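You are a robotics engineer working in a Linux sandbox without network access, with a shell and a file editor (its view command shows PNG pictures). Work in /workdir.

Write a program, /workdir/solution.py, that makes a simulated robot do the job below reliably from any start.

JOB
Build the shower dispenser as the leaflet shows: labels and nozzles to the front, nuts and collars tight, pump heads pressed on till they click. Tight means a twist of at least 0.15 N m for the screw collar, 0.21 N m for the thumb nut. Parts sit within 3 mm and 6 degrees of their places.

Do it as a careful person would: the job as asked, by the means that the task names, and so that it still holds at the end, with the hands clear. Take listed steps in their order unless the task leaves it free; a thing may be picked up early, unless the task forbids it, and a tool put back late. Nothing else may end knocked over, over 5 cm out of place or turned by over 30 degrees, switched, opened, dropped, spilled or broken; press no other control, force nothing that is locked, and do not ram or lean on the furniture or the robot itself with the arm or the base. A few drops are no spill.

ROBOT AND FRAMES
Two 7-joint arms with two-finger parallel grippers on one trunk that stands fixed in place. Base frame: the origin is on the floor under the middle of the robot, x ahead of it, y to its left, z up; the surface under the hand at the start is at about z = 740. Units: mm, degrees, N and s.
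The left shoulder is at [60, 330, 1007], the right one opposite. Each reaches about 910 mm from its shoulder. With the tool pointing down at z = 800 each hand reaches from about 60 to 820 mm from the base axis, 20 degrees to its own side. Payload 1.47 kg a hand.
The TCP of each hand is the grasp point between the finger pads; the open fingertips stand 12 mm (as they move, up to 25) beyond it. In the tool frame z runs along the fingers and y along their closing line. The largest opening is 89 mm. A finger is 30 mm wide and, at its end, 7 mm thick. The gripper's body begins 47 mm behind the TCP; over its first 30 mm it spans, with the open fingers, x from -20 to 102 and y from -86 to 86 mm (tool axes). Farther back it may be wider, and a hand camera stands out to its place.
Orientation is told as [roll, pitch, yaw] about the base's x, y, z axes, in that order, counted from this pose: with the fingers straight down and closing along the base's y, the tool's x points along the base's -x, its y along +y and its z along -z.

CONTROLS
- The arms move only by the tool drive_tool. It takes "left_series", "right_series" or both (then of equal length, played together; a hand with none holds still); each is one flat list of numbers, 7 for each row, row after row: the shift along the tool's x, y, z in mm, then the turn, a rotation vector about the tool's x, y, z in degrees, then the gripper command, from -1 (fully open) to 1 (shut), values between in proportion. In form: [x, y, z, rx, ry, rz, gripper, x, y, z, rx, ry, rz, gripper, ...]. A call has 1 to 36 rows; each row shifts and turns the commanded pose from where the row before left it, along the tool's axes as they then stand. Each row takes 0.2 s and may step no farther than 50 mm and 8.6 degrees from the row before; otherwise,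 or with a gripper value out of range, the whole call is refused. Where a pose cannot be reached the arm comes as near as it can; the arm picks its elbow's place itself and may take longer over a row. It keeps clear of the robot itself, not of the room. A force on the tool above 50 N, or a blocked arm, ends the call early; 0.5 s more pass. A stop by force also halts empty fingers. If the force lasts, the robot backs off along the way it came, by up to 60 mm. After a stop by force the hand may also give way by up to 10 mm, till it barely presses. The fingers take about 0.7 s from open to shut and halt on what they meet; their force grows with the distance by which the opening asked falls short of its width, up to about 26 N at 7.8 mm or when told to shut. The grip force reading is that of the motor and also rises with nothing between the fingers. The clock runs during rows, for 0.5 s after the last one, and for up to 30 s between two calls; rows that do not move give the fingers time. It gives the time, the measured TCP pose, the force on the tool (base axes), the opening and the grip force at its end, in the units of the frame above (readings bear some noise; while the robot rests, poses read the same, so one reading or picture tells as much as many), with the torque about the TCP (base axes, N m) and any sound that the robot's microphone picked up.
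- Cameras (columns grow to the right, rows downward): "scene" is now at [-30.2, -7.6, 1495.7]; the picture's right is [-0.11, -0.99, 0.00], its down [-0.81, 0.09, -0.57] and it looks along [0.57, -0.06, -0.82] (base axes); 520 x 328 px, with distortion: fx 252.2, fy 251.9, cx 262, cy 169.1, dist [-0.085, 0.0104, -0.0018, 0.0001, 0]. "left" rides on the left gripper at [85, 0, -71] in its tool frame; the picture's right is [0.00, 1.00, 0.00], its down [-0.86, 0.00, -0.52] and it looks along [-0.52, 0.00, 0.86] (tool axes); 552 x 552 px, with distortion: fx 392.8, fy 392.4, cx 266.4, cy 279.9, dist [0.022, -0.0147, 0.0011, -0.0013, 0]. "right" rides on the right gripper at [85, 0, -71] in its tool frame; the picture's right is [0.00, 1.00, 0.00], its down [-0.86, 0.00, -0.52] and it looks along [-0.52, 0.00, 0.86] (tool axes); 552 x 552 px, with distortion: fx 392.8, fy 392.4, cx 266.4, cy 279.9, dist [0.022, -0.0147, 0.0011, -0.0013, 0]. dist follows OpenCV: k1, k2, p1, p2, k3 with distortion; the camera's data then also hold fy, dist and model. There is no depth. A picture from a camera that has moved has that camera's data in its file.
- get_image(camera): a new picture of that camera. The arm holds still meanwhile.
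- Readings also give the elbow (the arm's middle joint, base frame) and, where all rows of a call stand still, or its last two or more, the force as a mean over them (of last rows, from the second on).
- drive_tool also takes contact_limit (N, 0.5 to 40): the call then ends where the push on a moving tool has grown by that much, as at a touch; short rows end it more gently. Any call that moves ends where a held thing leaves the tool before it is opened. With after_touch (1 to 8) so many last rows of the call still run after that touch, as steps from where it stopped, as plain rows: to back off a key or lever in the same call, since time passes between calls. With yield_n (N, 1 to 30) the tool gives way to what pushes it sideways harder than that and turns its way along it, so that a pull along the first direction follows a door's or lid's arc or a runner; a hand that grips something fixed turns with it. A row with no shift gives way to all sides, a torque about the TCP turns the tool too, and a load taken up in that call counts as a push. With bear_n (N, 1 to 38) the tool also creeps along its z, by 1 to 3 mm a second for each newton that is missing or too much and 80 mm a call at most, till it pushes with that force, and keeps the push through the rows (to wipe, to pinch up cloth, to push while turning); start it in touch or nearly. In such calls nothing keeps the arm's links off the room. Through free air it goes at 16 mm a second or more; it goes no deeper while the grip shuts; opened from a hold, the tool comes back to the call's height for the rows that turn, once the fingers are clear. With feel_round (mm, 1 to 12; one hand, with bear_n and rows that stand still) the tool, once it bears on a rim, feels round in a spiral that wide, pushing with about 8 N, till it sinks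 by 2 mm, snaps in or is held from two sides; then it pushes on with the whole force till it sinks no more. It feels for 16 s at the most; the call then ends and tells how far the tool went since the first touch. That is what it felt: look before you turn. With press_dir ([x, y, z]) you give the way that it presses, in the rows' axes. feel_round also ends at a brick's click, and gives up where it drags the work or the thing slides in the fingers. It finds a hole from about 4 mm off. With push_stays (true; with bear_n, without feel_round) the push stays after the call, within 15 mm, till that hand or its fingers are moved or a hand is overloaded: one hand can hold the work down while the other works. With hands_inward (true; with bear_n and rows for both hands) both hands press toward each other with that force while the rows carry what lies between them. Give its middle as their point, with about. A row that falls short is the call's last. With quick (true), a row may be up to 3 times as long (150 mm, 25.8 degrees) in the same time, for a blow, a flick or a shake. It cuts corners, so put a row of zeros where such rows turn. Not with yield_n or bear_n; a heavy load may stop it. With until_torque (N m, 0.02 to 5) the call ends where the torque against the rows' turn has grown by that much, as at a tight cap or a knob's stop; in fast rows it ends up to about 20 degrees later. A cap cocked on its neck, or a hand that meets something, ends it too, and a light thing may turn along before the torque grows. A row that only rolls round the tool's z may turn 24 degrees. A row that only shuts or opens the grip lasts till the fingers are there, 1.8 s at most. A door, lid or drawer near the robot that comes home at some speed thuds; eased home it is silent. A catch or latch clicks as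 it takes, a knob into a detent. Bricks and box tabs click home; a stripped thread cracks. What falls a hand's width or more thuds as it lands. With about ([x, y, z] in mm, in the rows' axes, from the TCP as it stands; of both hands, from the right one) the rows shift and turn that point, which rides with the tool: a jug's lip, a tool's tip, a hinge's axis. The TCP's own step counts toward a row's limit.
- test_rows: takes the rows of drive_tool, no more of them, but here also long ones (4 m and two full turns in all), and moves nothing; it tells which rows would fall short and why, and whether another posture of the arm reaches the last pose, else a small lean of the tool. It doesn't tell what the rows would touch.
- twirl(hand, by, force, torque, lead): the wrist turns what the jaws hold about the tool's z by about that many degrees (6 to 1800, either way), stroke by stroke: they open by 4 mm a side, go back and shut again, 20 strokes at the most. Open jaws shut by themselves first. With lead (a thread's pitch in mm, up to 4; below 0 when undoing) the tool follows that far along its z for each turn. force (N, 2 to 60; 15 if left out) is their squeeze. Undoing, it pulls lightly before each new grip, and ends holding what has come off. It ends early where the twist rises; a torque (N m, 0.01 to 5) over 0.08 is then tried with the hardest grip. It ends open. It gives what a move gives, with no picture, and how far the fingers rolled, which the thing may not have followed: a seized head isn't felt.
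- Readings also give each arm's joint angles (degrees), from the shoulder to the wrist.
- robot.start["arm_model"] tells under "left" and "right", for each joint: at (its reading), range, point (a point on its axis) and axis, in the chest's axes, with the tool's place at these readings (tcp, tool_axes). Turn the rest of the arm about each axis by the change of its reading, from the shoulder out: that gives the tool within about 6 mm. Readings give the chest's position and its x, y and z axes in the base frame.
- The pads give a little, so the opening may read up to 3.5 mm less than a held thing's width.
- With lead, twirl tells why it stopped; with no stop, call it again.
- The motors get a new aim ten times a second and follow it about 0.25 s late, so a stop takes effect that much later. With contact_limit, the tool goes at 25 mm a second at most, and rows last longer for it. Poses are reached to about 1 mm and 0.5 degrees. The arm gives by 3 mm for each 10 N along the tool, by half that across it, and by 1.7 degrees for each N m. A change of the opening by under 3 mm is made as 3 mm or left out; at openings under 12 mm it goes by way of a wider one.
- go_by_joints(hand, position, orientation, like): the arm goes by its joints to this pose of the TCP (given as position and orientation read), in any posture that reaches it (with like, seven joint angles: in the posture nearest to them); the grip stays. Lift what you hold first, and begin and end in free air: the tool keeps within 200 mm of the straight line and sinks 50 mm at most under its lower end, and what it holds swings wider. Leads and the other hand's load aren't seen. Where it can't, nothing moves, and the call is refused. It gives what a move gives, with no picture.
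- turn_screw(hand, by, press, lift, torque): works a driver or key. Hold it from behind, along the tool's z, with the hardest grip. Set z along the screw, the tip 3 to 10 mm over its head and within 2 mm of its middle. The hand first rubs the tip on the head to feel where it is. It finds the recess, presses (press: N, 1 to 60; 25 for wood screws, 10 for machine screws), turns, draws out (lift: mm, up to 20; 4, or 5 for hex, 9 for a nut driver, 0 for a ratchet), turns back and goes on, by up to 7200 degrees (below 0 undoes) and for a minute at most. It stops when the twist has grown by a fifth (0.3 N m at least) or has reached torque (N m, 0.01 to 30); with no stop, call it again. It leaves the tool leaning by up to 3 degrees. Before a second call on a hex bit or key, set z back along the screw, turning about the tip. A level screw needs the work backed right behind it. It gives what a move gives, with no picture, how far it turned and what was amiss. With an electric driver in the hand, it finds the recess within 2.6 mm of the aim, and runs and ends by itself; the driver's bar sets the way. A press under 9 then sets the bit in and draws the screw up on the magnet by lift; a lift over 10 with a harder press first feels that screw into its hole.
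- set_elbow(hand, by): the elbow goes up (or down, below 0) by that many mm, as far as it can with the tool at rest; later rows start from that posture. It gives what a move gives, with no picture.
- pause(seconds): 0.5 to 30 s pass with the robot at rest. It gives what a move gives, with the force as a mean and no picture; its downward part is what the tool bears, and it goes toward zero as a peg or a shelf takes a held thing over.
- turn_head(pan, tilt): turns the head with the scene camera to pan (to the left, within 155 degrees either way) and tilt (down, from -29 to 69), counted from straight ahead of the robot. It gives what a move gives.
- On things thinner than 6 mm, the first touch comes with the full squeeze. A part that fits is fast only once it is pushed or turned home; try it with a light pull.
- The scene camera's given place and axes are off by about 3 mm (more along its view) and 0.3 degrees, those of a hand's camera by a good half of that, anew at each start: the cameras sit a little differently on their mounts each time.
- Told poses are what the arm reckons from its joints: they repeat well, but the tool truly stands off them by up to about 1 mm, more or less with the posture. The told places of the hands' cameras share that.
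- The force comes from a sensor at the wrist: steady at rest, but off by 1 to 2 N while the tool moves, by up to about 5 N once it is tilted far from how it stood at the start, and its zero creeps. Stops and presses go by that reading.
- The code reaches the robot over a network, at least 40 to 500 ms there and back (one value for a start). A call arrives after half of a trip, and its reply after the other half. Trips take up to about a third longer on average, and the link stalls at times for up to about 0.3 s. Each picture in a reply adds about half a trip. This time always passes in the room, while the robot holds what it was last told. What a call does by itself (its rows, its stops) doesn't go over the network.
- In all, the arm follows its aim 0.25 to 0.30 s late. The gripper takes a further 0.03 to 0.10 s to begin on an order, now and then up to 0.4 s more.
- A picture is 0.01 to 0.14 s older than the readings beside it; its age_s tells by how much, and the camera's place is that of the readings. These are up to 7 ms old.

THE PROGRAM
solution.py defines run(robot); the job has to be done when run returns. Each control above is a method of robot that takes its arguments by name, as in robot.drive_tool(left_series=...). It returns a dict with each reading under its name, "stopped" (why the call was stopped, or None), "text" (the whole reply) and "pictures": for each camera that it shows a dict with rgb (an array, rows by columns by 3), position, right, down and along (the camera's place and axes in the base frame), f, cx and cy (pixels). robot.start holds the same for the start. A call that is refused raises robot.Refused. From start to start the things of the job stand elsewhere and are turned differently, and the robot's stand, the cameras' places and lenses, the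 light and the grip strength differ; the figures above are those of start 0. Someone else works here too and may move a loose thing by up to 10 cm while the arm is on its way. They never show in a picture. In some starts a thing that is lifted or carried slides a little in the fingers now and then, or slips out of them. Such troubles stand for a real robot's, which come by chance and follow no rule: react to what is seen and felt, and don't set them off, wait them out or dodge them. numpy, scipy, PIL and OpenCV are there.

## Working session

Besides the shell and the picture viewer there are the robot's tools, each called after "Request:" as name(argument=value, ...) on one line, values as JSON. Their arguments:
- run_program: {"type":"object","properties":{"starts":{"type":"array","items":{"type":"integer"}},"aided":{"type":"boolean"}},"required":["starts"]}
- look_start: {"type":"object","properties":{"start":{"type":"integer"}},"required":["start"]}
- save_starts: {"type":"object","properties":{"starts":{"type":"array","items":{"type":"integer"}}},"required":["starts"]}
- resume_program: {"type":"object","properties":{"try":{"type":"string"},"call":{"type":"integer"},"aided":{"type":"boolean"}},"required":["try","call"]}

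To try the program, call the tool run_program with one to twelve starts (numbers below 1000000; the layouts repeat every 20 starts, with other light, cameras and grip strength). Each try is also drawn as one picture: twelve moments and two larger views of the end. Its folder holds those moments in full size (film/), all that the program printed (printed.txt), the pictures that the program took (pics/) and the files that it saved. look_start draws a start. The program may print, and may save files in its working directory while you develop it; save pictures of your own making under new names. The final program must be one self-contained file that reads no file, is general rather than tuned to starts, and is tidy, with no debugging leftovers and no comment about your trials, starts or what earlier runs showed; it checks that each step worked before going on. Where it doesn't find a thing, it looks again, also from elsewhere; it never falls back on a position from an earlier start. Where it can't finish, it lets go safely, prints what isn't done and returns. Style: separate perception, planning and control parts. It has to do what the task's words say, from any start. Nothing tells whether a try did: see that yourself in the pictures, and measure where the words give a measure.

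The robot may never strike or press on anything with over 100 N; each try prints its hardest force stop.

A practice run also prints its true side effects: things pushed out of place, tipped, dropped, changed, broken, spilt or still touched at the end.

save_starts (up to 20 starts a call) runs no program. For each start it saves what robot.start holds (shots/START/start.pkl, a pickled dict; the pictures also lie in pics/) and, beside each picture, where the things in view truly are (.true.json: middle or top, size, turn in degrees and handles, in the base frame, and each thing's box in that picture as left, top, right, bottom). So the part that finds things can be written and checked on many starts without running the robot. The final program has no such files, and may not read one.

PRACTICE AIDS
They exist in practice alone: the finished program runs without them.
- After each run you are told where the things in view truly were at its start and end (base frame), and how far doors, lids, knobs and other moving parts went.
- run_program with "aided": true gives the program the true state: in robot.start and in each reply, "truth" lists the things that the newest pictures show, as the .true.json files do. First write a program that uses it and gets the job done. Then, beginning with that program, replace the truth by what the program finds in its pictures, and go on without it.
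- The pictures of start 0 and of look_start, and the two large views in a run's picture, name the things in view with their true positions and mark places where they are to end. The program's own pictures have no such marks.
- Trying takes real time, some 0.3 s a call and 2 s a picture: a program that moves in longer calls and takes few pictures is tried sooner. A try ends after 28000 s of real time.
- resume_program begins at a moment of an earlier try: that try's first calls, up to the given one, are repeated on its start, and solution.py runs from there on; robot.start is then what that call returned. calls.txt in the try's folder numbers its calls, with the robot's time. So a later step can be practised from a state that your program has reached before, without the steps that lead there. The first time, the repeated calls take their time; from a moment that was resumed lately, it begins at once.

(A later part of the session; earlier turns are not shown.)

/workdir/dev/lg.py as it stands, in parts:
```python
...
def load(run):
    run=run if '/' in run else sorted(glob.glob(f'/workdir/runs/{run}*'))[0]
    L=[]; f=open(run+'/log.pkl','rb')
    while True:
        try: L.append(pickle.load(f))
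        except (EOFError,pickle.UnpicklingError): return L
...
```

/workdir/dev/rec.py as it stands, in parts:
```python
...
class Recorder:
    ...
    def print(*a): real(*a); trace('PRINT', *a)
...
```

```bash
cd /workdir; cat src/d_planning.py src/e_control.py
```

```text
# ======================================================================================
# Planning
# ======================================================================================

HOVER = 50.0        # the hand looks at a thing from this far above its grasp
CEILING = 1100.0    # at this height the hand clears everything


def shoulder(hand):
    return np.array([60.0, SIDE[hand] * 330.0, 1007.0])


def parked(hand):
    return tool_frame((330, SIDE[hand] * 480, CEILING), yaw=SIDE[hand] * 70)


def wrist(hand, tool):
    """Where the wrist's middle joint is, seen from the shoulder."""
    back = tool[:3, 3] - 247 * tool[:3, 2] - shoulder(hand)
    return back - 76 * unit(back - (back @ tool[:3, 2]) * tool[:3, 2])


def wound_yaw(hand, tool):
    """The tool's yaw, counted within the turn that the wrist has, and how far it is from its stops."""
    side, bearing = SIDE[hand], heading(tool[:3, 3] - 247 * tool[:3, 2] - shoulder(hand))
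    wound = side * (heading(tool[:3, 1]) - 90 - bearing) % 360
    return bearing + side * wound, min(wound, 360 - wound)


def spare_reach(hand, tool):
    """How far the pose is within the arm's reach; below zero if it is not."""
    return min(642 - norm(wrist(hand, tool)), 3 * (wound_yaw(hand, tool)[1] - 12))


def sweep(hand, start, end, step=20.0, turn=10.0):
    """Poses along the straight way between two poses, turning the way that the wrist can."""
    yaws = [wound_yaw(hand, pose)[0] for pose in (start, end)]
    leans = [frame(turn=(0, 0, -yaw))[:3, :3] @ pose[:3, :3] for yaw, pose in zip(yaws, (start, end))]
    lean = Rotation.from_matrix(leans[1] @ leans[0].T).as_rotvec(degrees=True)
    way = end[:3, 3] - start[:3, 3]
    count = int(np.ceil(max(norm(way) / step, (abs(yaws[1] - yaws[0]) + norm(lean)) / turn, 1)))
    poses = []
    for share in np.arange(1, count + 1) / count:
        pose = frame(start[:3, 3] + share * way, (0, 0, np.interp(share, (0, 1), yaws))) @ frame(turn=share * lean)
        pose[:3, :3] = pose[:3, :3] @ leans[0]
        poses.append(pose)
    return poses


def hand_hulls(opening, kind=None, hold=None):
    """The hand's bodies, with that of a held thing, in the tool's frame."""
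    load = [Hull(apply(inv(hold), np.vstack([solid.corners for solid in kind.solids])))] if kind else []
    return finger_hulls(round(opening)) + BODY_HULLS + load


class Room:
    """The known things, as points to keep clear of."""

    FAR = 30.0

    def __init__(self, things):
        self.points = np.vstack([apply(thing.pose, thing.kind.skin) for thing in things] + [np.zeros((1, 3))])

    def gap(self, tool, hulls):
        """The least distance from the hulls to the things, up to FAR."""
        corners = apply(tool, np.vstack([hull.corners for hull in hulls]))
        points = self.points[self.points[:, 2] > corners[:, 2].min() - self.FAR]
        points = points[((points > corners.min(0) - self.FAR) & (points < corners.max(0) + self.FAR)).all(1)]
        points, gap = apply(inv(tool), points), self.FAR
        for hull in hulls:
            near = points[((points > hull.low - gap) & (points < hull.high + gap)).all(1)]
            gap = min(gap, hull.distance(near).min()) if len(near) else gap
            if gap < 0:
                break
        return gap

    def gap_going_down(self, tool, hulls):
        """The least distance on the way straight down to a pose."""
        gap = self.FAR
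        for height in (0, 12, 25, 40, 60, 85, 115):
            gap = min(gap, self.gap(raised(tool, height), hulls)) if gap > 0 else gap
        return gap

    def route(self, hand, start, end, hulls, margin=22.0):
        """The corners of the lowest clear way up, across and down; None if there is none."""
        def is_clear(pose):
            return spare_reach(hand, pose) > 0 and height_of(pose, hulls) > margin and self.gap(pose, hulls) > margin

        for level in np.arange(min(start[2, 3], end[2, 3]), CEILING + 30, 15):
            up, down = (raised(pose, max(level - pose[2, 3], 0)) for pose in (start, end))
            if not (is_clear(up) and is_clear(down)):
                continue
            straight = sweep(hand, up, down)
            middle = straight[(len(straight) - 1) // 2]
            for pull in (0, 100, 200):
                via = frame((-pull, 0, 0)) @ middle
                if all(is_clear(pose) for pose in sweep(hand, up, via) + sweep(hand, via, down)):
                    return [up, via, down, end]
        return None


def height_of(tool, hulls):
    """How far the lowest corner of the hulls is above the table."""
    return min(apply(tool, hull.corners)[:, 2].min() for hull in hulls) - TABLE


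@dataclass
class Stance:
    """A hand at a thing, about to take it or to let it go."""
    hand: str
    grasp: Grasp
    pose: np.ndarray    # the thing's
    opening: float
    cost: float

    @property
    def tool(self):
        return self.pose @ self.grasp.hold


def best_stance(room, hand, kind, grasp, poses, lift, facing=None):
    """The best way for a hand to have a grasp on a thing at one of the poses, if there is one."""
    options = []
    for pose, alike in itertools.product(poses, kind.alike):
        tool = pose @ alike @ grasp.hold
        spare = min(spare_reach(hand, tool), spare_reach(hand, raised(tool, lift)))
        if spare > 0 and abs(tool[2, 1]) < 0.35 and tool[2, 2] < 0.1:
            yaw = heading(tool[:3, 1]) - 90
            askew = abs(wrapped(yaw - facing)) / 60 if facing is not None else abs(wrapped(yaw)) / 180
            options.append((askew + max(25 - spare, 0) / 8, pose @ alike))
    best = None
    for cost, pose in sorted(options, key=lambda option: option[0]):
        if best and best.cost <= cost:
            break
        tool = pose @ grasp.hold
        if height_of(tool, finger_hulls(round(grasp.width))) < 0.7 or height_of(tool, BODY_HULLS) < 6:
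            continue
        for play in (14, 9, 5):
            gap = min(room.gap_going_down(tool, finger_hulls(round(grasp.width + play))),
                      room.gap_going_down(tool, BODY_HULLS) - 3)
            total = cost + (14 - play) / 5 + max(5 - gap, 0)
            if gap > 0.3 and (not best or total < best.cost):
                best = Stance(hand, grasp, pose, grasp.width + play, total)
            if gap > 5:
                break
    return best


def transfers(room, thing, goals, lift, facing=None, firm=True):
    """The ways to take a thing to one of the goals, as pairs of stances, the best first."""
    waiting = []
    for grasp in (grasp for grasp in thing.kind.grasps if grasp.firm or not firm):
        while waiting and waiting[0][0] < grasp.cost + 3:
            yield waiting.pop(0)[1:]
        for hand in SIDE:
            pick = best_stance(room, hand, thing.kind, grasp, [thing.pose], HOVER)
            place = pick and best_stance(room, hand, thing.kind, grasp, goals, lift, facing)
            if place:
                far = norm(thing.pose[:2, 3] - shoulder(hand)[:2]) / 300
                waiting.append((grasp.cost + pick.cost + place.cost + far, pick, place))
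        waiting.sort(key=lambda entry: entry[0])
    yield from (entry[1:] for entry in waiting)


@dataclass
class Plan:
    """How one hand takes a thing from where it is to somewhere else."""
    thing: Thing
    pick: Stance
    place: Stance
    lift: float         # the carry ends this far above the place
    approach: list
    carry: list

    @property
    def cost(self):
        return self.pick.grasp.cost + self.pick.cost + self.place.cost


def plans(things, thing, goals, lift, facing=None, firm=True):
    """The ways, with their routes, to take a thing to one of the goals, the best first."""
    room = Room([other for other in things if other is not thing])
    for pick, place in itertools.islice(transfers(room, thing, goals, lift, facing, firm), 30):
        hulls = hand_hulls(pick.grasp.width, thing.kind, pick.grasp.hold)
        carry = room.route(pick.hand, pick.tool, raised(place.tool, lift), hulls)
        approach = carry and Room(things).route(pick.hand, parked(pick.hand), raised(pick.tool, HOVER),
                                                hand_hulls(pick.opening))
        if approach:
            yield Plan(thing, pick, place, lift, approach, carry)


def free_spots(world, things, thing, count=3):
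    """Open places on the table, in good reach, to put a thing down for a new grasp."""
    spots = np.array(list(itertools.product(np.arange(260.0, 640, 15), np.arange(-480.0, 481, 15), [TABLE])))
    points = Room([other for other in things if other is not thing]).points
    room = world.inside_table(spots) + 10
    for height in (0, 30, 60):
        high = points[points[:, 2] > TABLE + height, :2]
        room = np.minimum(room, cKDTree(high).query(spots[:, :2])[0] - height) if len(high) else room
    room -= thing.kind.radius
    worth = np.minimum(room, 55) - norm(spots - (400, 0, TABLE), axis=1) / 20 - norm(spots - thing.centre, axis=1) / 40
    worth[room < 12] = -np.inf
    found = []
    while len(found) < count and np.isfinite(worth.max()):
        found.append(spots[worth.argmax()])
        worth[norm(spots - found[-1], axis=1) < 90] = -np.inf
    return found


def viewpoints(things, point, bearing, height, away=110.0):
    """Hands with routes to look down at a point, with the camera about toward the bearing."""
    room, hulls = Room(things), hand_hulls(WIDEST)
    hands = sorted(SIDE, key=lambda hand: norm(point - shoulder(hand)))
    for turn, pitch, higher, hand in itertools.product((0, 25, -25, 50, -50), (0, 20, -20), (0, 50), hands):
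        eye = point + apply(frame(turn=(0, 0, bearing + turn)), (away, 0, height + higher))
        tool = tool_frame(eye, 0, pitch, bearing + turn + 180) @ frame(-CAMERA_MOUNT[:3, 3])
        if spare_reach(hand, tool) > 0 and room.gap(tool, hulls) > 25:
            route = room.route(hand, parked(hand), tool, hulls)
            if route:
                yield hand, route


# ======================================================================================
# Control
# ======================================================================================

def row_steps(start, poses, step, turn=8.0):
    """The shifts and turns, along the tool's axes, that lead through the poses in small steps."""
    steps = []
    for pose in poses:
        change = inv(start) @ pose
        spin = turn_of(change)
        count = int(np.ceil(max(norm(change[:3, 3]) / step, norm(spin) / turn, 1) - 1e-6))
        steps += [[*(change[:3, 3] @ frame(turn=spin * i / count)[:3, :3] / count), *(spin / count)]
                  for i in range(count)]
        start = pose
    return steps


class Arm:
    """One arm, with its gripper and its camera."""

    ELBOW_UP = [-29, -30, 0, 125, 0, 85, -139]

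    def __init__(self, robot, hand):
        self.robot, self.hand = robot, hand
        self.mount, self.table_colour = CAMERA_MOUNT, None
        self.grip, self.heard, self.is_parked = -1.0, "", False
        self.note(robot.start)
        self.aim = self.tool

    def note(self, reply):
        """Takes the readings from a reply."""
        self.tool = tool_frame(reply[self.hand + "_position"], *reply[self.hand + "_orientation"])
        self.opening = reply[self.hand + "_gripper_width"]
        self.force = np.array(reply[self.hand + "_force"], float)
        self.heard += str(reply.get("heard") or "")
        return reply

    def series(self, steps):
        return {self.hand + "_series": [float(value) for step in steps for value in (*step, self.grip)]}

    def drive(self, poses, step=30.0, **options):
        """Moves through the poses. Tells whether a touch ended the move."""
        steps, self.is_parked = row_steps(self.aim, poses, step), False
        for first in range(0, len(steps), 36):
            stopped = self.note(self.robot.drive_tool(**self.series(steps[first:first + 36]), **options))["stopped"]
            if stopped:
                self.aim = self.tool
                if "as much as was asked" not in stopped:
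                    raise Trouble(f"the {self.hand} arm {stopped}")
                return True
        self.aim = poses[-1]
        return False

    def wound(self, start, corners, step, turn):
        return [pose for a, b in zip([start, *corners], corners) for pose in sweep(self.hand, a, b, step, turn)]

    def can_follow(self, corners):
        """Whether the robot itself finds every pose along the corners in reach."""
        steps = row_steps(self.aim, self.wound(self.aim, corners, 250, 60), 1000, 180)
        try:
            return "fall short" not in self.robot.test_rows(**self.series(steps[:36]))["text"]
        except self.robot.Refused:
            return False

    def travel(self, corners):
        """Goes through free air along a route."""
        self.drive(self.wound(self.aim, corners, 28, 8))
        self.pause()
        distance, angle = gap_between(self.tool, corners[-1])
        if distance > 8 or angle > 4:
            raise Trouble(f"the {self.hand} arm ended {distance:.0f} mm and {angle:.0f} degrees short of its pose")

    def pause(self):
        self.note(self.robot.pause(seconds=0.5))

    def settle(self, pose, within=0.5):
        """Makes a short move through free air, and corrects it by the readings."""
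        for _ in range(4):
            distance, angle = gap_between(self.tool, pose)
            if distance < within and angle < 0.25:
                return
            self.aim = self.tool
            self.drive([pose], 12)

    def feel(self, pose, limit=4.0, step=1.5):
        """Moves slowly toward a pose. Tells whether it touched something."""
        return self.drive([pose], step, contact_limit=limit)

    def back_off(self, height):
        self.drive([raised(self.aim, height)], 12)

    def open(self, opening=WIDEST):
        self.grip = max(1 - 2 * opening / WIDEST, -1.0)
        self.drive([self.aim] * 2)

    def shut(self):
        self.grip = 1.0
        self.drive([self.aim] * 3)

    def twirl(self, by, lead, torque):
        """Turns what is between the jaws. Gives why it stopped, if it did, and how far the fingers rolled."""
        reply = self.note(self.robot.twirl(hand=self.hand, by=by, force=15, torque=torque, lead=lead))
        self.aim, self.grip = self.tool, 1 - 2 * self.opening / WIDEST
        return reply["stopped"], abs(reply.get("fingers rolled", by))

    def park(self, corners):
        """Goes out of the way along a route, and takes up the posture with the elbow up."""
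        self.drive(corners)
        self.open()
        home = parked(self.hand)
        try:
            self.note(self.robot.go_by_joints(hand=self.hand, position=home[:3, 3].tolist(),
                                              orientation=[0, 0, SIDE[self.hand] * 70], like=self.ELBOW_UP))
        except self.robot.Refused:
            self.pause()
        self.aim, self.is_parked = self.tool, True

    def photo(self):
        """A picture from the arm at rest, with the tool's pose and the opening."""
        self.pause()
        return self.robot.get_image(camera=self.hand)["pictures"][self.hand], self.tool, self.opening

    def view_of(self, picture, tool, opening):
        return View(picture, tool @ self.mount).without(tool, finger_hulls(round(opening)))

    def look(self):
        view = self.view_of(*self.photo())
        view.classify(self.table_colour)
        return view

    def scan(self, places):
        """Takes pictures from above the places, given as (x, y, yaw) for the left hand."""
        side, photos = SIDE[self.hand], []
        for x, y, yaw in places:
            self.travel([tool_frame((x, side * y, CEILING - 20), yaw=side * yaw)])
            photos.append(self.photo())
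        self.park(self.wound(self.aim, [parked(self.hand)], 28, 8))
        if self.table_colour is None:
            self.mount = camera_mount([photo[0] for photo in photos])
            self.table_colour = table_colour([self.view_of(*photo) for photo in photos])
        views = [self.view_of(*photo) for photo in photos]
        for view in views:
            view.classify(self.table_colour)
        return views
```

```bash
cd /workdir; cat src/f_job.py; cat dev/build.sh dev/rec.py dev/h.py; ls dev runs
```

```text
# ======================================================================================
# The job
# ======================================================================================

FIRST_SCAN = ((300, 350, 20), (470, 350, 15), (640, 350, 15), (640, 110, 0), (470, 110, 0), (300, 110, 0))
SECOND_SCAN = ((230, 480, 90), (420, 560, 130), (600, 420, 180), (620, 140, 180), (450, 140, 180), (450, 360, 180),
               (250, 250, 90), (220, 60, 0))
SEEN = 0.4          # this share of a thing's edges has to show in a close picture
ATTEMPTS = 3


def nearby_offsets(pitch=0.7, reach=2.2):
    """Small shifts to try when a part does not go in, the nearest first."""
    grid = [pitch * np.array([i + j / 2, j * 0.866, 0]) for i in range(-5, 6) for j in range(-5, 6)]
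    return sorted((p for p in grid if norm(p) <= reach), key=lambda p: (round(norm(p), 2), -round(abs(p[0]), 2)))


class Job:
    """Finds the parts and fits them one by one, looking and feeling whether each step has worked."""

    def __init__(self, robot):
        self.robot, self.steps = robot, leaflet_steps()
        self.arms = {hand: Arm(robot, hand) for hand in SIDE}
        self.world, self.views = None, []
        self.held = None    # the thing in a hand, and the tool's pose in its frame

    # ---------------------------------------------------------------- what is where

    @property
    def base(self):
        return self.world.of(BASE)[0]

    def built(self):
        return [self.base] + [step.part for step in self.steps if step.part]

    def loose(self, kind):
        return [thing for thing in self.world.of(kind) if thing not in self.built()]

    def seat(self, step):
        """Where the part of a step belongs, centred on the part that it goes on."""
        seat = self.base.pose @ frame(step.seat)
        if step.on:
            seat[:2, 3] = apply(step.on.part.pose, (0, 0, step.on.kind.skin[:, 2].max()))[:2]
        return seat

    def missing(self):
        """The kinds of which fewer things are known than the job needs."""
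        kinds = [BASE, LEAFLET] + [step.kind for step in self.steps]
        return [kind for kind in dict.fromkeys(kinds) if len(self.world.of(kind)) < kinds.count(kind)]

    def survey(self):
        """Looks over the whole table anew, and from other sides too if something is missing."""
        scene = View(self.robot.get_image(camera="scene")["pictures"]["scene"])
        scene.classify(table_colour([scene]))
        self.views = [view for arm in self.arms.values() for view in arm.scan(FIRST_SCAN)]
        self.world = self.world or World(self.views)
        kept = self.built() + self.world.of(LEAFLET) + self.world.of(BAR_REST) if self.world.of(BASE) else []
        for scan in (None, SECOND_SCAN):
            self.views += [view for arm in self.arms.values() for view in arm.scan(scan)] if scan else []
            self.world.things = list(kept)
            self.world.take_stock(self.views, scene)
            trace("survey", len(self.world.things), [kind.name for kind in self.missing()])  #DEV
            if not self.missing():
                break
        if not self.world.of(BASE):
            raise Trouble("the base is not to be seen")

    def look_from(self, point, bearing, height):
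        """Has a parked hand take a picture of a point, with the camera toward the bearing."""
        for hand, route in itertools.islice(viewpoints(self.world.things, point, bearing, height), 6):
            arm = self.arms[hand]
            if arm.can_follow(route):
                arm.travel(route)
                view = arm.look()
                self.withdraw(arm)
                return [view]
        return []

    def read_label(self, bottle):
        """Finds the side of a bottle that has the label, looking at further sides if need be."""
        views = list(self.views)
        for turn in range(4):
            unseen = self.world.find_label(bottle, views)
            if not unseen:
                return
            fronts = -sum(pose[:3, 0] for pose in unseen[:2]) if turn == 0 else -unseen[turn % len(unseen)][:3, 0]
            views += self.look_from(bottle.centre, heading(fronts), 200)
        self.world.forget(bottle)
        raise Trouble(f"the label of the {bottle.kind.name} is not to be seen")

    # ---------------------------------------------------------------- choosing what to do

    def plans_to_seat(self, things, thing, step):
        goal = raised(self.base.pose @ frame(step.seat), step.loose)
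        return plans(things, thing, [goal], step.entry - step.loose + 25, heading(goal[:3, 0]))

    def plans_to_relay(self, later, thing, step):
        """Ways to put a thing down where it can be grasped well once the later things stand."""
        for spot, rest in itertools.product(free_spots(self.world, later, thing), thing.kind.rests[:1]):
            goals = [frame(spot, (0, 0, yaw)) @ rest.pose for yaw in np.arange(0, min(thing.kind.period, 360), 45)]
            for plan in itertools.islice(plans(self.world.things, thing, goals, 25, firm=False), 6):
                others = [other for other in later if other is not thing]
                if next(self.plans_to_seat(others, Thing(thing.kind, plan.place.pose), step), None):
                    yield plan

    def workable(self, candidates):
        """The first of the plans that the arm can follow from where it is."""
        for plan in itertools.islice(candidates, 10):
            if self.arms[plan.pick.hand].can_follow([*plan.approach, plan.pick.tool, *plan.carry, plan.place.tool]):
                return plan
            trace("short", plan.pick.hand)  #DEV
        return None

    # ---------------------------------------------------------------- taking and carrying

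    def sight(self, thing, views, spread):
        """Finds a thing anew in close pictures; the last of them has to show it."""
        fit = fit_closely(thing, views, self.world.things, spread)
        last = fit_thing(Thing(thing.kind, fit.pose), views[-1:], [o for o in self.world.things if o is not thing],
                         (0.5, 0.5, 0.5, 0, 0, 0), (2,))
        trace(f"sight {fit.support:.2f} {last.support:.2f} {last.count}", change(thing.pose, fit.pose))  #DEV
        if last.support < SEEN:
            self.world.forget(thing)
            raise Trouble(f"the {thing.kind.name} is no longer where it was")
        thing.pose = fit.pose

    def take(self, plan):
        """Grasps a thing, looking at it from above and from close by."""
        arm, thing, grasp = self.arms[plan.pick.hand], plan.thing, plan.pick.grasp
        thing.pose, turning = plan.pick.pose, 0 if thing.kind.period == ROUND else 4
        arm.travel(plan.approach)
        arm.open(plan.pick.opening)
        views = [arm.look()]
        self.sight(thing, views, (3, 3, 0.7, 0, 0, turning))
        arm.settle(raised(thing.pose @ grasp.hold, HOVER - 15))
        views.append(arm.look())
        self.sight(thing, views, (2, 2, 1, 0, 0, turning))
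        arm.settle(raised(thing.pose @ grasp.hold, HOVER - 15))
        if arm.feel(thing.pose @ grasp.hold, step=3) and arm.tool[2, 3] > (thing.pose @ grasp.hold)[2, 3] + 2:
            self.world.forget(thing)
            raise Trouble(f"something is in the way of the fingers at the {thing.kind.name}")
        self.sight(thing, views + [arm.look()], (1, 1, 1, 0, 0, turning))
        arm.settle(thing.pose @ grasp.hold, 1.2)
        arm.shut()
        trace("width", arm.opening, change(thing.pose @ grasp.hold, arm.tool, arm.tool))  #DEV
        if not -4 < arm.opening - grasp.width < 2.5:
            arm.open(plan.pick.opening)
            self.world.forget(thing)
            raise Trouble(f"the fingers missed the {thing.kind.name}")
        view = arm.look()
        off_middle = (inv(grasp.hold) - inv(arm.tool) @ thing.pose)[1, 3]
        thing.pose = frame(off_middle * arm.tool[:3, 1]) @ thing.pose
        fit = fit_thing(thing, [view], self.world.things, (0.4, 0.2, 0.1, 0, 0, turning / 2), (5, 3, 2, 2), arm.tool)
        trace(f"gripped {fit.support:.2f}", change(thing.pose, fit.pose, arm.tool))  #DEV
        self.world.forget(thing)
        self.held = (thing, inv(fit.pose) @ arm.tool)
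        return arm

    def carry(self, arm, plan):
        """Lifts the held thing, gently at first, and takes it to above its place."""
        rise = plan.carry[0][2, 3] - arm.tool[2, 3]
        if arm.feel(raised(arm.aim, min(rise, 18)), 12, 3):
            raise Trouble(f"the {plan.thing.kind.name} does not come free")
        arm.travel([raised(arm.aim, max(rise - 18, 0)), *plan.carry])

    def check_hold(self, arm):
        """Looks where the held thing is in the fingers. Gives the view of what lies beyond it."""
        thing, hold = self.held
        view = arm.look()
        thing.pose = arm.tool @ inv(hold)
        fit = fit_held(thing, view, arm.tool)
        if arm.opening < 3 or fit.support < SEEN / 2:
            raise Trouble(f"the {thing.kind.name} is not in the fingers as it was")
        thing.pose, self.held = fit.pose, (thing, inv(fit.pose) @ arm.tool)
        return view.without(thing.pose, thing.kind.solids)

    def let_go(self, arm, opening):
        thing, hold = self.held
        thing.pose, self.held = arm.tool @ inv(hold), None
        self.world.things.append(thing)
        arm.open(opening)
        return thing

    def withdraw(self, arm):
        """Parks an empty hand."""
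        if not arm.is_parked:
            route = Room(self.world.things).route(arm.hand, arm.aim, parked(arm.hand), hand_hulls(arm.opening))
            arm.park(arm.wound(arm.aim, route or [raised(arm.aim, 100), parked(arm.hand)], 28, 8))

    def relay(self, plan):
        """Takes a thing to an open place on the table."""
        arm = self.take(plan)
        self.carry(arm, plan)
        self.check_hold(arm)
        goal = plan.place.pose @ self.held[1]
        arm.settle(raised(goal, 12))
        arm.feel(raised(goal, -5), 3)
        self.let_go(arm, plan.place.opening).pose[2, 3] = plan.place.pose[2, 3]
        arm.back_off(HOVER)
        self.withdraw(arm)

    # ---------------------------------------------------------------- fitting a part

    def find_seat(self, step, views):
        """Measures the dispenser, and the part that the step's part goes on, in close pictures."""
        built = self.built()
        before = self.base.pose  #DEV
        fit = fit_together(built, views, [t for t in self.world.things if t not in built], (1.5, 1.5, 1, 0, 0, 0.3))
        trace(f"built {fit.support:.2f} {fit.count}", change(before, fit.pose))  #DEV
        if step.on:
            fit = fit_thing(step.on.part, views, self.world.things, (0.5, 0.5, 0, 0, 0, 0), (5, 3, 2, 2))
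            trace(f"on {fit.support:.2f} {fit.count}", change(step.on.part.pose, fit.pose))  #DEV
            step.on.part.pose = fit.pose

    def lower_in(self, arm, step, goal):
        """Lowers the held part onto its place, trying beside it where it is caught on a rim."""
        lowest, middle, offsets = step.entry + 3, np.zeros(3), iter(nearby_offsets())
        height, arm.heard = lowest, ""
        for _ in range(14):
            offset = next(offsets, None)
            if offset is None:
                break
            aim = frame(middle + self.base.pose[:3, :3] @ offset) @ goal
            if arm.tool[2, 3] - goal[2, 3] < height + 1:
                arm.back_off(3)
            arm.settle(raised(aim, arm.tool[2, 3] - goal[2, 3]), 0.4)
            for limit in (7, 18) if step.clicks else (3.5, 10):
                arm.feel(raised(arm.aim, goal[2, 3] - 2 - 0.6 * limit - arm.aim[2, 3]), limit)
                height = arm.tool[2, 3] - goal[2, 3]
                trace(f"touch {limit} h={height:.1f}", (arm.tool - goal)[:2, 3], arm.force, arm.heard)  #DEV
                if "snap" in arm.heard if step.clicks else height < step.loose + 2:
                    return height
                if height > step.entry - 2.5 and not step.clicks:
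                    break
            if height < lowest - 6:
                lowest, middle, offsets = height, (arm.tool - goal)[:3, 3] * (1, 1, 0), iter(nearby_offsets()[1:])
        raise Trouble(f"the {step.name} does not go in")

    def tighten(self, arm, step, height):
        """Screws a nut or collar down till the twist has risen to its torque."""
        turns_left = (height + 3) / step.lead * 360
        for _ in range(8):
            stopped, rolled = arm.twirl(float(np.clip(turns_left, 60, 1800)), step.lead, step.torque)
            trace("twirl", stopped, rolled, arm.tool[2, 3], arm.heard)  #DEV
            turns_left -= rolled
            if stopped and "torque asked for" in stopped:
                return
            if turns_left <= 0:
                break
        raise Trouble(f"the {step.name} does not get tight")

    def fit_part(self, plan, step):
        """Takes a part to its place and makes it fast."""
        arm = self.take(plan)
        self.carry(arm, plan)
        alike = inv(raised(self.base.pose @ frame(step.seat), step.loose)) @ plan.place.pose
        views = []
        for above in (25, 5):
            arm.settle(raised(self.seat(step) @ alike @ self.held[1], step.entry + above), 1.5)
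            views.append(self.check_hold(arm))
            self.find_seat(step, views)
        goal = self.seat(step) @ alike @ self.held[1]
        height = self.lower_in(arm, step, goal)
        upright_hold = self.seat(step) @ alike @ step.kind.grasps[0].hold
        if step.torque and gap_between(goal, upright_hold)[0] < 1.5:
            part, self.held = self.held[0], None
            self.world.things.append(part)
        else:
            part = self.let_go(arm, plan.place.opening)
            if step.torque:
                arm.back_off(25)
                arm.settle(raised(upright_hold, height + 25))
                arm.feel(raised(upright_hold, height), step=3)
        part.pose = self.seat(step) @ alike
        if step.torque:
            self.tighten(arm, step, height)
        arm.back_off(HOVER - 15)
        self.confirm(arm, step, part)
        self.withdraw(arm)

    def confirm(self, arm, step, part):
        """Looks whether a part sits in its place."""
        view = arm.look()
        built = self.built()
        fit_together(built, [view], [t for t in self.world.things if t not in built], (1.5, 1.5, 1, 0, 0, 0.3))
        alike = min(step.kind.alike, key=lambda turn: gap_between(self.seat(step) @ turn, part.pose)[1])
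        part.pose = self.seat(step) @ alike
        fit = fit_closely(part, [view], self.world.things, (0.4, 0.4, 3, 0, 0, 0 if step.kind.period == ROUND else 3))
        trace(f"confirm {fit.support:.2f} {fit.count}", change(part.pose, fit.pose))  #DEV
        part.pose, step.part = fit.pose, part

    # ---------------------------------------------------------------- the whole

    def recover(self):
        """After trouble: puts down what is held, and parks both hands."""
        for arm in self.arms.values():
            if arm.is_parked:
                continue
            self.held = None
            arm.open(min(arm.opening + 10, WIDEST))
            self.withdraw(arm)

    def do_step(self, step):
        """One attempt at a step: it fits the part, or moves it to where it can be grasped better."""
        if not self.loose(step.kind):
            self.survey()
        if not self.loose(step.kind):
            raise Trouble(f"no {step.kind.name} is to be found")
        for thing in self.loose(step.kind):
            if thing.kind in BOTTLES.values() and not thing.front_known:
                self.read_label(thing)
        firsts = [next(self.plans_to_seat(self.world.things, thing, step), None) for thing in self.loose(step.kind)]
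        for first in sorted(filter(None, firsts), key=lambda plan: plan.cost):
            plan = self.workable(self.plans_to_seat(self.world.things, first.thing, step))
            if plan:
                trace("PLAN", step.name, plan.pick.hand, plan.cost, plan.thing.centre)  #DEV
                return self.fit_part(plan, step)
        for thing in self.loose(step.kind):
            plan = self.workable(self.plans_to_relay(self.world.things, thing, step))
            if plan:
                trace("RELAY", step.name, plan.pick.hand, plan.cost, plan.thing.centre, plan.place.pose[:3, 3])  #DEV
                return self.relay(plan)
        self.survey()
        raise Trouble(f"there is no way to take the {step.kind.name} to its place")

    def make_room(self):
        """Moves small parts into the open that could not be grasped beside the finished dispenser."""
        for kind in (COLLAR, HEAD):
            step = next(step for step in self.steps if step.kind is kind)
            earlier = self.steps[:self.steps.index(step)]
            for thing in self.loose(kind):
                later = [t for t in self.world.things if t.kind not in [s.kind for s in earlier]]
                later += [Thing(s.kind, self.base.pose @ frame(s.seat)) for s in earlier]
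                direct = next(self.plans_to_seat(later, thing, step), None)
                if direct is None or direct.cost > 9:
                    plan = self.workable(self.plans_to_relay(later + self.world.things, thing, step))
                    if plan:
                        trace("EARLY", kind.name, plan.pick.hand, plan.cost, plan.thing.centre, plan.place.pose[:3, 3])  #DEV
                        self.attempt(self.relay, plan)

    def attempt(self, action, *arguments):
        try:
            action(*arguments)
        except Trouble as trouble:
            print(f"Trouble: {trouble}.")
            self.recover()
            if "to be found" not in str(trouble): self.survey()

    def build(self):
        for arm in self.arms.values():
            arm.park([raised(arm.aim, CEILING - arm.aim[2, 3]), parked(arm.hand)])
        self.survey()
        self.make_room()
        for step in self.steps:
            for _ in range(ATTEMPTS):
                if not step.part:
                    self.attempt(self.do_step, step)
            if not step.part:
                return


def run(robot):
    job = Job(robot)
    job.build()
    undone = [step.name for step in job.steps if not step.part]
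    print("Not done: " + ", ".join(undone) + "." if undone else "The dispenser is built.")
#!/bin/bash
# dev/build.sh [final]
cd /workdir
if [ "$1" = final ]; then cat src/[a-z]_*.py | grep -v '#DEV$' > solution.py; else cat src/[a-z]_*.py dev/rec.py $1 > solution.py; fi
python3 -c "import ast;ast.parse(open('solution.py').read())"; wc -l solution.py


# ---- development recorder (never part of the final file)
import pickle as _pickle, time as _time
DEBUG = []
_trace = []; _count = [0]
def trace(*a):
    f = lambda v: np.array2string(np.round(v, 1) + 0.0, separator=',', suppress_small=True).replace(' ', '') if isinstance(v, np.ndarray) else '%.1f' % v if isinstance(v, float) else str(v)
    if _trace: _trace[0].write(f'{_count[0]} ' + ' '.join(map(f, a)) + '\n'); _trace[0].flush()
    elif VERBOSE: __builtins__.print(*map(f, a)) if hasattr(__builtins__, 'print') else __builtins__['print'](*map(f, a))
VERBOSE = False
def change(a, b, axes=None):
    R = np.eye(3) if axes is None else axes[:3, :3]
    return np.r_[(b - a)[:3, 3] @ R, turn_of(b @ inv(a)) @ R]
class Recorder:
    def __init__(s, robot):
        s.robot = robot; s.Refused = robot.Refused; s.start = robot.start; s.file = open('log.pkl', 'wb')
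        _trace.append(open('trace.txt', 'w'))
        s.put('start', {}, robot.start)
    def put(s, name, kw, r):
        if isinstance(r, dict):
            r = dict(r)
            if r.get('pictures'): r['pictures'] = {k: dict(p, rgb=np.asarray(p['rgb'])) for k, p in r['pictures'].items()}
            if r.get('heard') and 'snap' not in str(r['heard']): trace('HEARD', r['heard'])
        _pickle.dump((name, kw, r), s.file); s.file.flush()
    def __getattr__(s, name):
        def call(**kw):
            _count[0] += 1
            try: r = getattr(s.robot, name)(**kw)
            except s.Refused as e:
                s.put(name, kw, 'REFUSED ' + str(e)); trace('REFUSED', name, e); raise
            s.put(name, kw, r); return r
        return call
_run = run
def run(robot):
    global print
    real = print
    def print(*a): real(*a); trace('PRINT', *a)
    _run(Recorder(robot))
import sys,glob,pickle,time,os; sys.path.insert(0,'/workdir/dev')
from lg import load,pics,tile,bgr
exec(''.join(open(f).read() for f in sorted(glob.glob('/workdir/src/[a-z]_*.py'))+['/workdir/dev/rec.py']))
np.set_printoptions(suppress=True,precision=2,linewidth=170)
def tool_of(r,h): return tool_frame(r[h+'_position'],*r[h+'_orientation'])
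def hand_view(pic,tool,mount,w):
    v=View(pic,tool@mount).without(tool,finger_hulls(round(w))); v.tool=tool; v.w=w; return v
_S=None
def survey(s):
    global _S
    _S=_S or pickle.load(open('/workdir/dev/set.pkl','rb')); d=_S[s]
    M={h:camera_mount([p['pic'] for p in d['pics'] if p['hand']==h][:6]) for h in SIDE}
    V=[View(p['pic']) if p['hand']=='scene' else hand_view(p['pic'],tool_of(p['r'],p['hand']),M[p['hand']],p['r'][p['hand']+'_gripper_width']) for p in d['pics']]
    for v,p in zip(V,d['pics']): v.camera=p['hand']
    for c in ('scene','left','right'):
        W=[v for v in V if v.camera==c]; tab=table_colour(W)
        for v in W: v.classify(tab)
    return V,truth_things(d['truth'])
def truth_things(tr):
    out=[]; C={'shampoo':'orange','conditioner':'green','body':'blue'}
    for t in tr:
        n=t['name']; c=C.get(n.split()[0]); x,y,z=t['centre']; yaw=t['yaw']+90
        k=BOTTLES[c] if 'bottle' in n else TAGS[c] if n.endswith(' tag') else {'locking bar':BAR,'thumb nut':NUT,'screw collar':COLLAR,'pump head':HEAD,'pump insert':INSERT}.get(n)
        if k is None: continue
        T=frame((x,y,t['foot_top_z'][0]),(0,0,yaw))
        if k is HEAD: T=T@frame((10.5,0,0))
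        if k is BAR: T[2,3]=t['centre'][2]-2.2
        th=Thing(k,T); th.t=t; out.append(th)
    return out
def oldviews(run):
    return [hand_view(l['pic'],l['tool'],l['mount'],l['w']) for l in pickle.load(open(glob.glob(f'/workdir/runs/{run}*')[0]+'/views.pkl','rb'))]
def draw(view,things,others=(),scale=3,box=None,gain=1.4,mask=False,centre=None,flip=True):
    im=(255*(view.rgb[...,::-1]/255.)**(1/gain)).astype(np.uint8)
    if mask: im=np.where(view.open[...,None]>0,im,(im//2+np.array([90,0,0],np.uint8)))
    im=cv2.resize(im,None,fx=scale,fy=scale,interpolation=cv2.INTER_CUBIC)
    for t in things:
        E=visible_edges(t,view,[o for o in list(others)+list(things) if o is not t])
        for p in (view.project(apply(t.pose,E[:,:3]))+0.5)*scale-0.5: cv2.circle(im,(int(p[0]*16),int(p[1]*16)),14,(0,0,255),-1,cv2.LINE_AA,4)
    if box:
        c=(view.project(things[0].centre if centre is None else centre)+.5)*scale; im=cv2.getRectSubPix(im,(box,box),(float(c[0]),float(c[1])))
    return im[::-1,::-1].copy() if flip else im
def show(ims,cols,n=None,labels=None): cv2.imwrite('/workdir/v/a.png',tile(ims,cols,n or ims[0].shape[1],labels))
def pz(T): return np.r_[T[:3,3],turn_of(T)]
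def calib(make,p0,cases,steps,spread,rounds=4,reach=3,sig=0.6,verbose=True):
    """cases: list of [pose, views, others]"""
    p=np.array(p0,float); steps=np.array(steps,float)
    def cost(k):
        tot=0;n=0
        for pose,views,others in cases:
            for v in views:
                E=visible_edges(Thing(k,pose),v,others)
                if not len(E): continue
                E=moved_edges(pose,E); px,ac,st=find_edges(v,E,reach); m=((v.project(E[:,:3])-px)*ac).sum(1)
                tot+=(np.minimum(st/5,1)*(np.exp(-.5*(m/sig)**2)+.3*np.exp(-.5*(m/(4*sig))**2))).sum(); n+=len(m)
        return tot/n
    for r in range(rounds):
        k=make(*p)
        for c in cases: c[0]=fit_thing(Thing(k,c[0]),c[1],c[2],spread,(max(reach,3),2,2)).pose
        best=cost(k)
        for i in np.flatnonzero(steps):
            for sgn in (1,-1):
                moved=False
                for _ in range(8):
                    q=p.copy(); q[i]+=sgn*steps[i]; c=cost(make(*q))
                    if c<=best: break
                    p,best,moved=q,c,True
                if moved: break
        if verbose: print(r,round(best,3),p)
        if r%2: steps/=2
    return p

PAL={'table':(140,180,200),'pale':(255,255,255),'dark':(0,0,0),'wood':(30,70,130),'brass':(0,230,230),'orange':(0,120,255),'green':(0,200,0),'blue':(255,60,0)}
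def toneimg(t): return np.clip(sum(t[k][...,None]/255.*np.array(c) for k,c in PAL.items()),0,255).astype(np.uint8)

def runviews(run,classify=True):
    L=load(run); M={h:camera_mount([p['pic'] for p in pics(L) if p['hand']==h][:6]) for h in SIDE}; V=[]
    for p in pics(L):
        v=View(p['pic']) if p['hand']=='scene' else hand_view(p['pic'],tool_of(p['r'],p['hand']),M[p['hand']],p['r'][p['hand']+'_gripper_width'])
        v.camera=p['hand']; v.call=p['i']; v.truth=p['truth']; V.append(v)
    if classify:
        for c in {v.camera for v in V}:
            W=[v for v in V if v.camera==c]; tab=table_colour(W[:6])
            for v in W: v.classify(tab)
    return V

KINDS={k.name:k for k in [BASE,LEAFLET,BAR,NUT,INSERT,COLLAR,HEAD,STAND,RACK,BAR_REST,*BOTTLES.values(),*TAGS.values()]}
def found_world(s):
    th,table=pickle.load(open('/workdir/dev/found.pkl','rb'))[s]; W=World.__new__(World); W.table=table; W.things=[Thing(KINDS[n],p,True) for n,p in th]; return W

def topview(things,centre,half=150,n=470,tools=()):
    im=np.full((n,n,3),225,np.uint8); k=n/2/half
    def P(p): return np.int32(np.c_[n/2-(p[:,1]-centre[1])*k,n/2-(p[:,0]-centre[0])*k])
    S=sorted([(apply(t.pose,s.corners),s.tone) for t in things for s in t.kind.solids],key=lambda a:a[0][:,2].max())
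    for c,tone in S:
        h=cv2.convexHull(P(c)); cv2.fillConvexPoly(im,h,PAL.get(tone,(150,150,150)) if tone!='dark' else (70,70,70)); cv2.polylines(im,[h],True,(0,0,0),1)
    for T,hulls in tools:
        for h in hulls: cv2.polylines(im,[cv2.convexHull(P(apply(T,h.corners)))],True,(0,0,255),1)
    return im

def state_world():
    th,table=pickle.load(open('/workdir/dev/state.pkl','rb')); W=World.__new__(World); W.table=table; W.things=[Thing(KINDS[n],p,True) for n,p in th]; return W
dev:
arm0.py
build.sh
col.pkl
core0.py
e1.py
e2.py
e3.py
e4.py
e5.py
e6.py
e7.py
e8.py
e9.py
found.pkl
geo.py
h.py
lg.py
lib0.py
mkset.py
mont.py
p1.py
p2.py
p3.py
q.py
rec.py
replay.py
s1.py
set.pkl
solution_018.py
state.pkl
t.py
t2.py
t3.py
t4.py
tri.py
vm.py
x1.py

runs:
002_start1
003_start0
004_start0
005_start0
006_start14
007_start0
008_start0
008_start13
008_start3
008_start7
009_start0
010_start0
011_start0
012_start0
013_start0
014_start1
014_start10
014_start2
014_start3
014_start4
014_start5
014_start6
014_start7
014_start8
014_start9
015_start11
015_start12
015_start13
015_start14
015_start15
015_start16
015_start17
015_start18
015_start19
016_start0
017_start0
018_start2
018_start4
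019_start4
020_start4
021_start4
022_start20
022_start21
022_start23
022_start25
022_start26
022_start27
022_start28
022_start29
022_start30
022_start31
```

```bash
cd /workdir; ls runs/022_start27 runs/022_start27/film; tail -25 runs/022_start27/trace.txt | cut -c1-200; cat dev/lg.py dev/replay.py dev/t.py dev/t3.py dev/x1.py
```

```text
runs/022_start27:
calls.txt
film
film.png
log.pkl
pics
printed.txt
solution.py
trace.txt

runs/022_start27/film:
00_0s.png
01_64s.png
02_172s.png
03_303s.png
04_587s.png
05_942s.png
06_1308s.png
07_1870s.png
08_2446s.png
09_2756s.png
10_3138s.png
11_3402s.png
1051 survey 23 []
1051 PRINT Trouble: there is no way to take the orange tag to its place.
1106 survey 22 ['blue tag']
1176 survey 23 []
1177 short left
1178 short left
1179 short left
1180 short left
1181 short left
1236 survey 22 ['blue tag']
1306 survey 23 []
1306 PRINT Trouble: there is no way to take the orange tag to its place.
1361 survey 22 ['blue tag']
1431 survey 23 []
1432 short left
1433 short left
1434 short left
1435 short left
1436 short left
1491 survey 22 ['blue tag']
1561 survey 23 []
1561 PRINT Trouble: there is no way to take the orange tag to its place.
1616 survey 22 ['blue tag']
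1686 survey 23 []
1686 PRINT Not done: orange tag, green tag, blue tag.
import pickle,sys,glob,cv2,numpy as np
def load(run):
    run=run if '/' in run else sorted(glob.glob(f'/workdir/runs/{run}*'))[0]
    L=[]; f=open(run+'/log.pkl','rb')
    while True:
        try: L.append(pickle.load(f))
        except (EOFError,pickle.UnpicklingError): return L
def pics(L):
    out=[]; last=L[0][2]
    for i,(n,k,r) in enumerate(L):
        if isinstance(r,str): continue
        if 'left_position' in r: last=r
        if n=='get_image':
            for c,p in r['pictures'].items(): out.append(dict(i=i,hand=c,pic=p,r=last,truth=r.get('truth')))
    return out
def tile(ims,cols,n,labels=None):
    o=[]
    for j,im in enumerate(ims):
        im=cv2.resize(np.ascontiguousarray(im),(n,int(n*im.shape[0]/im.shape[1])),interpolation=cv2.INTER_AREA if n<im.shape[1] else cv2.INTER_CUBIC)
        pad=np.zeros((n,n,3),np.uint8); pad[:im.shape[0]]=im[:n]
        if labels: cv2.putText(pad,str(labels[j]),(5,n-8),0,0.55,(0,255,255),1)
        o.append(pad)
    while len(o)%cols: o.append(o[0]*0)
    return np.vstack([np.hstack(o[i:i+cols]) for i in range(0,len(o),cols)])
def bgr(p):
    im=p['pic']['rgb'][...,::-1]
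    return im if p['hand']=='scene' else im[::-1,::-1]
if __name__=='__main__':
    P=pics(load(sys.argv[1]))
    if len(sys.argv)<3: print([(j,p['i'],p['hand'][0]) for j,p in enumerate(P)])
    else:
        idx=[j for j in eval(sys.argv[2]) if j<len(P)]
        cv2.imwrite('/workdir/v/a.png',tile([bgr(P[j]) for j in idx],int(sys.argv[3]) if len(sys.argv)>3 else 4,int(sys.argv[4]) if len(sys.argv)>4 else 460,[f"{j} call {P[j]['i']} {P[j]['hand']}" for j in idx]))
"""python3 dev/replay.py RUN CALL : replays a run's own program offline, pickles the things at that call"""
import sys,pickle,os,resource,time; sys.path.insert(0,'/workdir/dev')
os.environ['OMP_NUM_THREADS']='1'
run,stop=sys.argv[1],int(sys.argv[2])
src=open(run+'/solution.py').read()
G={'__name__':'__main__'}; G=globals(); _r,_s=run,stop
exec(compile(src,'solution.py','exec'),G)
class Stop(BaseException): pass
class Fake:
    class Refused(Exception): pass
    def __init__(s): s.f=open(_r+'/log.pkl','rb'); s.start=pickle.load(s.f)[2]; s.n=0
    def __getattr__(s,name):
        def call(**kw):
            s.n+=1
            if s.n>=_s: raise Stop
            n,k,r=pickle.load(s.f); assert n==name,(s.n,n,name)
            if isinstance(r,str): raise s.Refused(r)
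            return r
        return call
job=Job(Fake()); t0=time.time()
try: job.build()
except Stop: pass
pickle.dump(([(t.kind.name,t.pose) for t in job.world.things],job.world.table),open('/workdir/dev/state.pkl','wb'))
print('time',time.time()-t0,'peak MB',resource.getrusage(resource.RUSAGE_SELF).ru_maxrss/1024)
exec(open('/workdir/dev/h.py').read())
def one(s):
    cv2.setNumThreads(1); DEBUG.clear()
    V,T=survey(s); t0=time.time(); H=V[1:]; W=World(H); out=f'{s:2d} '
    W.take_stock(H,V[0])
    for k,n in [(INSERT,3)]+[(t,1) for t in TAGS.values()]+[(HEAD,3)]:
        f=W.of(k); tr=[t for t in T if t.kind is k]; e=max([min([norm(t.pose[:2,3]-g.pose[:2,3]) for g in f]+[99]) for t in tr]+[0])
        out+=f"{k.name[-6:]}{'' if len(f)==n else '!!'} {min([g.merit for g in f]+[9])*100:2.0f}/{max([g.merit for g in DEBUG if g.kind is k and not any(overlaps(g,x) for x in f)]+[0])*100:2.0f} {e:.0f}|"
    out+=' hy %.0f '%max(abs(wrapped(heading(t.pose[:2,0])-heading(min(W.of(HEAD),key=lambda g:norm(g.centre-t.centre)).pose[:2,0]))) for t in T if t.kind is HEAD)
    for k in BOTTLES.values():
        b=W.of(k)[0]; ev=label_evidence(b,V,W.things); un=W.find_label(b,V); tr=[t for t in T if t.kind is k][0]
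        out+=' '.join('-' if e is None else '%.0f'%(e*10) for e in ev)+(' ?' if un else ' ok' if abs(wrapped(heading(b.pose[:2,0])-heading(tr.pose[:2,0])))<5 else ' WRONG')+'|'
        if un: b.pose=b.pose@frame(turn=(0,0,90*round(wrapped(heading(tr.pose[:2,0])-heading(b.pose[:2,0]))/90)))
    return out+f' {len(W.things)} {time.time()-t0:.0f}s',([(t.kind.name,t.pose) for t in W.things],W.table)
from multiprocessing import Pool
R=Pool(2).map(one,range(20))
for r in R: print(r[0])
pickle.dump([r[1] for r in R],open('dev/found.pkl','wb'))
exec(open('/workdir/dev/h.py').read())
print({k.name:len(k.grasps) for k in KINDS.values()})
def one(s):
    W=found_world(s); base=W.of(BASE)[0]; out=f'{s:2d} '; t0=time.time(); done=[]
    T=truth_things(pickle.load(open('dev/set.pkl','rb'))[s]['truth']); r=W.of(RACK)[0]
    W.things=[t for t in W.things if 'tag' not in t.kind.name]+[Thing(TAGS[c],r.pose@frame((0,y,5))) for c,y in (('orange',-55),('blue',0),('green',55))]
    for st in leaflet_steps():
        seat=base.pose@frame(st.seat); best=None; C=[t for t in W.of(st.kind) if t not in done]
        for th in C:
            room=Room([t for t in W.things if t is not th])
            for pick,place in itertools.islice(transfers(room,th,[raised(seat,st.loose)],min(st.entry,50)+25,heading(base.pose[:2,0])),25):
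                hl=hand_hulls(pick.grasp.width,st.kind,pick.grasp.hold)
                r=room.route(pick.hand,pick.tool,raised(place.tool,st.entry-st.loose+25),hl)
                r0=room.route(pick.hand,parked(pick.hand),raised(pick.tool,HOVER),hand_hulls(pick.opening))
                c=pick.cost+place.cost+pick.grasp.cost
                if r and r0:
                    if not best or c<best[0]: best=(c,th,pick,place,r)
                    break
        if best is None: out+=f' {st.name}!!'; th=C[0]
        else:
            c,th,pick,place,r=best; tilt=np.degrees(np.arcsin(pick.tool[2,0]))
            out+=f' {pick.hand[0]}{c:.0f}'+(f'/{tilt:.0f}' if abs(tilt)>1 else '')+('N' if st.kind is HEAD and pick.grasp.width>30 else '')
        th.pose=seat; done.append(th)
    return out+f' {time.time()-t0:.0f}s'
from multiprocessing import Pool
for r in Pool(2).map(one,range(20)): print(r)

def run(robot):
    robot = Recorder(robot)
    arm = Arm(robot, "left"); arm.grip = 1.0
    def rep(tag):
        r = robot.pause(seconds=0.5); arm.note(r)
        print(tag, np.round(arm.tool[:3,3],1), arm.force, r['left_wrist_torque'], arm.opening, repr(arm.heard))
    rep('start'); T=arm.tool.copy(); T[:2,3]=(472.6,167.7)
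    for off in (-2.5,-2,-1.5,-1,-0.5,0):
        arm.settle(frame((off,0,-3))@T,0.3); rep('pre')
        for limit in (7,18):
            t = arm.feel(raised(arm.aim, 908-arm.aim[2,3]), limit, 1)
            rep(f'off {off} {limit} {t}')
        robot.get_image(camera='left')
        if 'snap' in arm.heard: break
        arm.back_off(4)
    arm.open(36); arm.back_off(30); rep('end'); robot.get_image(camera='left')
```

View /workdir/start0/pics/000_scene.png

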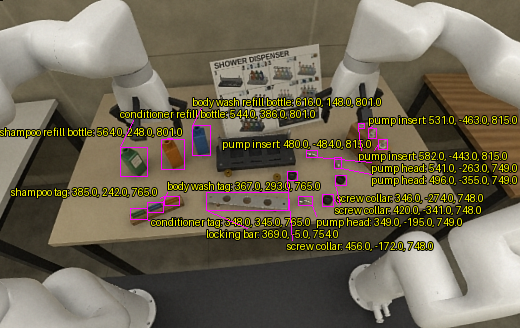

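```bash
cd /workdir; for r in runs/022_start* runs/018_*; do echo "== $r"; grep -h "PRINT\|HEARD" $r/trace.txt | grep -v "no way to take the orange tag\|no orange tag" | cut -c1-110 | head -5; done; cat runs/022_start27/printed.txt | tail -8 | cut -c1-300; tail -3 runs/022_start27/calls.txt
```

```text
== runs/022_start20
120 PRINT Trouble: the green bottle is no longer where it was.
468 PRINT Trouble: no locking bar is to be found.
593 PRINT Trouble: no locking bar is to be found.
718 PRINT Trouble: no locking bar is to be found.
718 PRINT Not done: locking bar, left thumb nut, right thumb nut, insert of the orange bottle, insert of the g
== runs/022_start21
564 PRINT Trouble: the insert of the orange bottle does not go in.
725 PRINT Trouble: the right arm stopped in row 2 (right hand): the force on the tool passed its limit at 51 N
726 HEARD thud
878 PRINT Trouble: the right arm stopped in row 3 (right hand): the force on the tool passed its limit at 50 N
879 HEARD thud
== runs/022_start23
143 PRINT Trouble: the pump head is no longer where it was.
543 PRINT Trouble: no locking bar is to be found.
668 PRINT Trouble: no locking bar is to be found.
793 PRINT Trouble: no locking bar is to be found.
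793 PRINT Not done: locking bar, left thumb nut, right thumb nut, insert of the orange bottle, insert of the g
== runs/022_start25
78 PRINT Trouble: something is in the way of the fingers at the pump head.
== runs/022_start26
116 PRINT Trouble: the pump head is no longer where it was.
504 PRINT Trouble: no locking bar is to be found.
629 PRINT Trouble: no locking bar is to be found.
754 PRINT Trouble: no locking bar is to be found.
754 PRINT Not done: locking bar, left thumb nut, right thumb nut, insert of the orange bottle, insert of the g
== runs/022_start27
1686 PRINT Not done: orange tag, green tag, blue tag.
== runs/022_start28
143 PRINT Trouble: the orange bottle is no longer where it was.
534 PRINT Trouble: no locking bar is to be found.
659 PRINT Trouble: no locking bar is to be found.
784 PRINT Trouble: no locking bar is to be found.
784 PRINT Not done: locking bar, left thumb nut, right thumb nut, insert of the orange bottle, insert of the g
== runs/022_start29
81 PRINT Trouble: the orange bottle is no longer where it was.
490 PRINT Trouble: no locking bar is to be found.
615 PRINT Trouble: no locking bar is to be found.
740 PRINT Trouble: no locking bar is to be found.
740 PRINT Not done: locking bar, left thumb nut, right thumb nut, insert of the orange bottle, insert of the g
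== runs/022_start30
1640 PRINT Not done: orange tag, green tag, blue tag.
== runs/022_start31
453 PRINT Trouble: the right thumb nut does not go in.
== runs/018_start2
534 HEARD thud
534 PRINT Trouble: the right arm stopped in row 14 (right hand): the held thing left the tool; the commanded p
909 PRINT Trouble: the collar of the blue bottle does not go in.
1038 PRINT Trouble: no screw collar is to be found.
1163 PRINT Trouble: no screw collar is to be found.
== runs/018_start4
876 PRINT Trouble: the head of the orange bottle does not go in.
878 HEARD thud, thud
1131 PRINT Trouble: the head of the orange bottle does not go in.
1373 PRINT Trouble: the head of the orange bottle does not go in.
1374 HEARD thud
Trouble: there is no way to take the orange tag to its place.
Trouble: there is no way to take the orange tag to its place.
Trouble: there is no way to take the orange tag to its place.
Not done: orange tag, green tag, blue tag.
1684 3399.2 s drive_tool
1685 3400.5 s drive_tool
1686 3402.4 s go_by_joints
```

```bash
cd /workdir; grep -n "confirm\|PLAN\|short" runs/022_start27/trace.txt | sed -n 26,42p | cut -c1-150; python3 - <<'E'
import sys; sys.path.insert(0,'dev')
from lg import load
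L=load('022_start27')
for i in range(985,1056):
    n,k,r=L[i]
    if n=='test_rows': print(i,r['text'][:600]); 
E
```

```text
201:819 confirm 0.84 134 [0.,0.,1.5,0.,0.,1.2]
202:823 PLAN head of the green bottle right 0.5 [439.7,-184.,749.3]
216:859 confirm 0.81 133 [0.1,-0.1,1.3,0.,0.,-0.2]
217:863 PLAN head of the blue bottle right 2.2 [584.8,-165.8,747.7]
231:913 confirm 0.80 154 [0.,0.,0.8,0.,0.,-1.]
232:917 short left
233:918 short left
234:919 short left
235:920 short left
236:921 short left
237:922 short left
238:923 short left
239:924 short left
240:925 short left
241:926 short left
247:1177 short left
248:1178 short left
```

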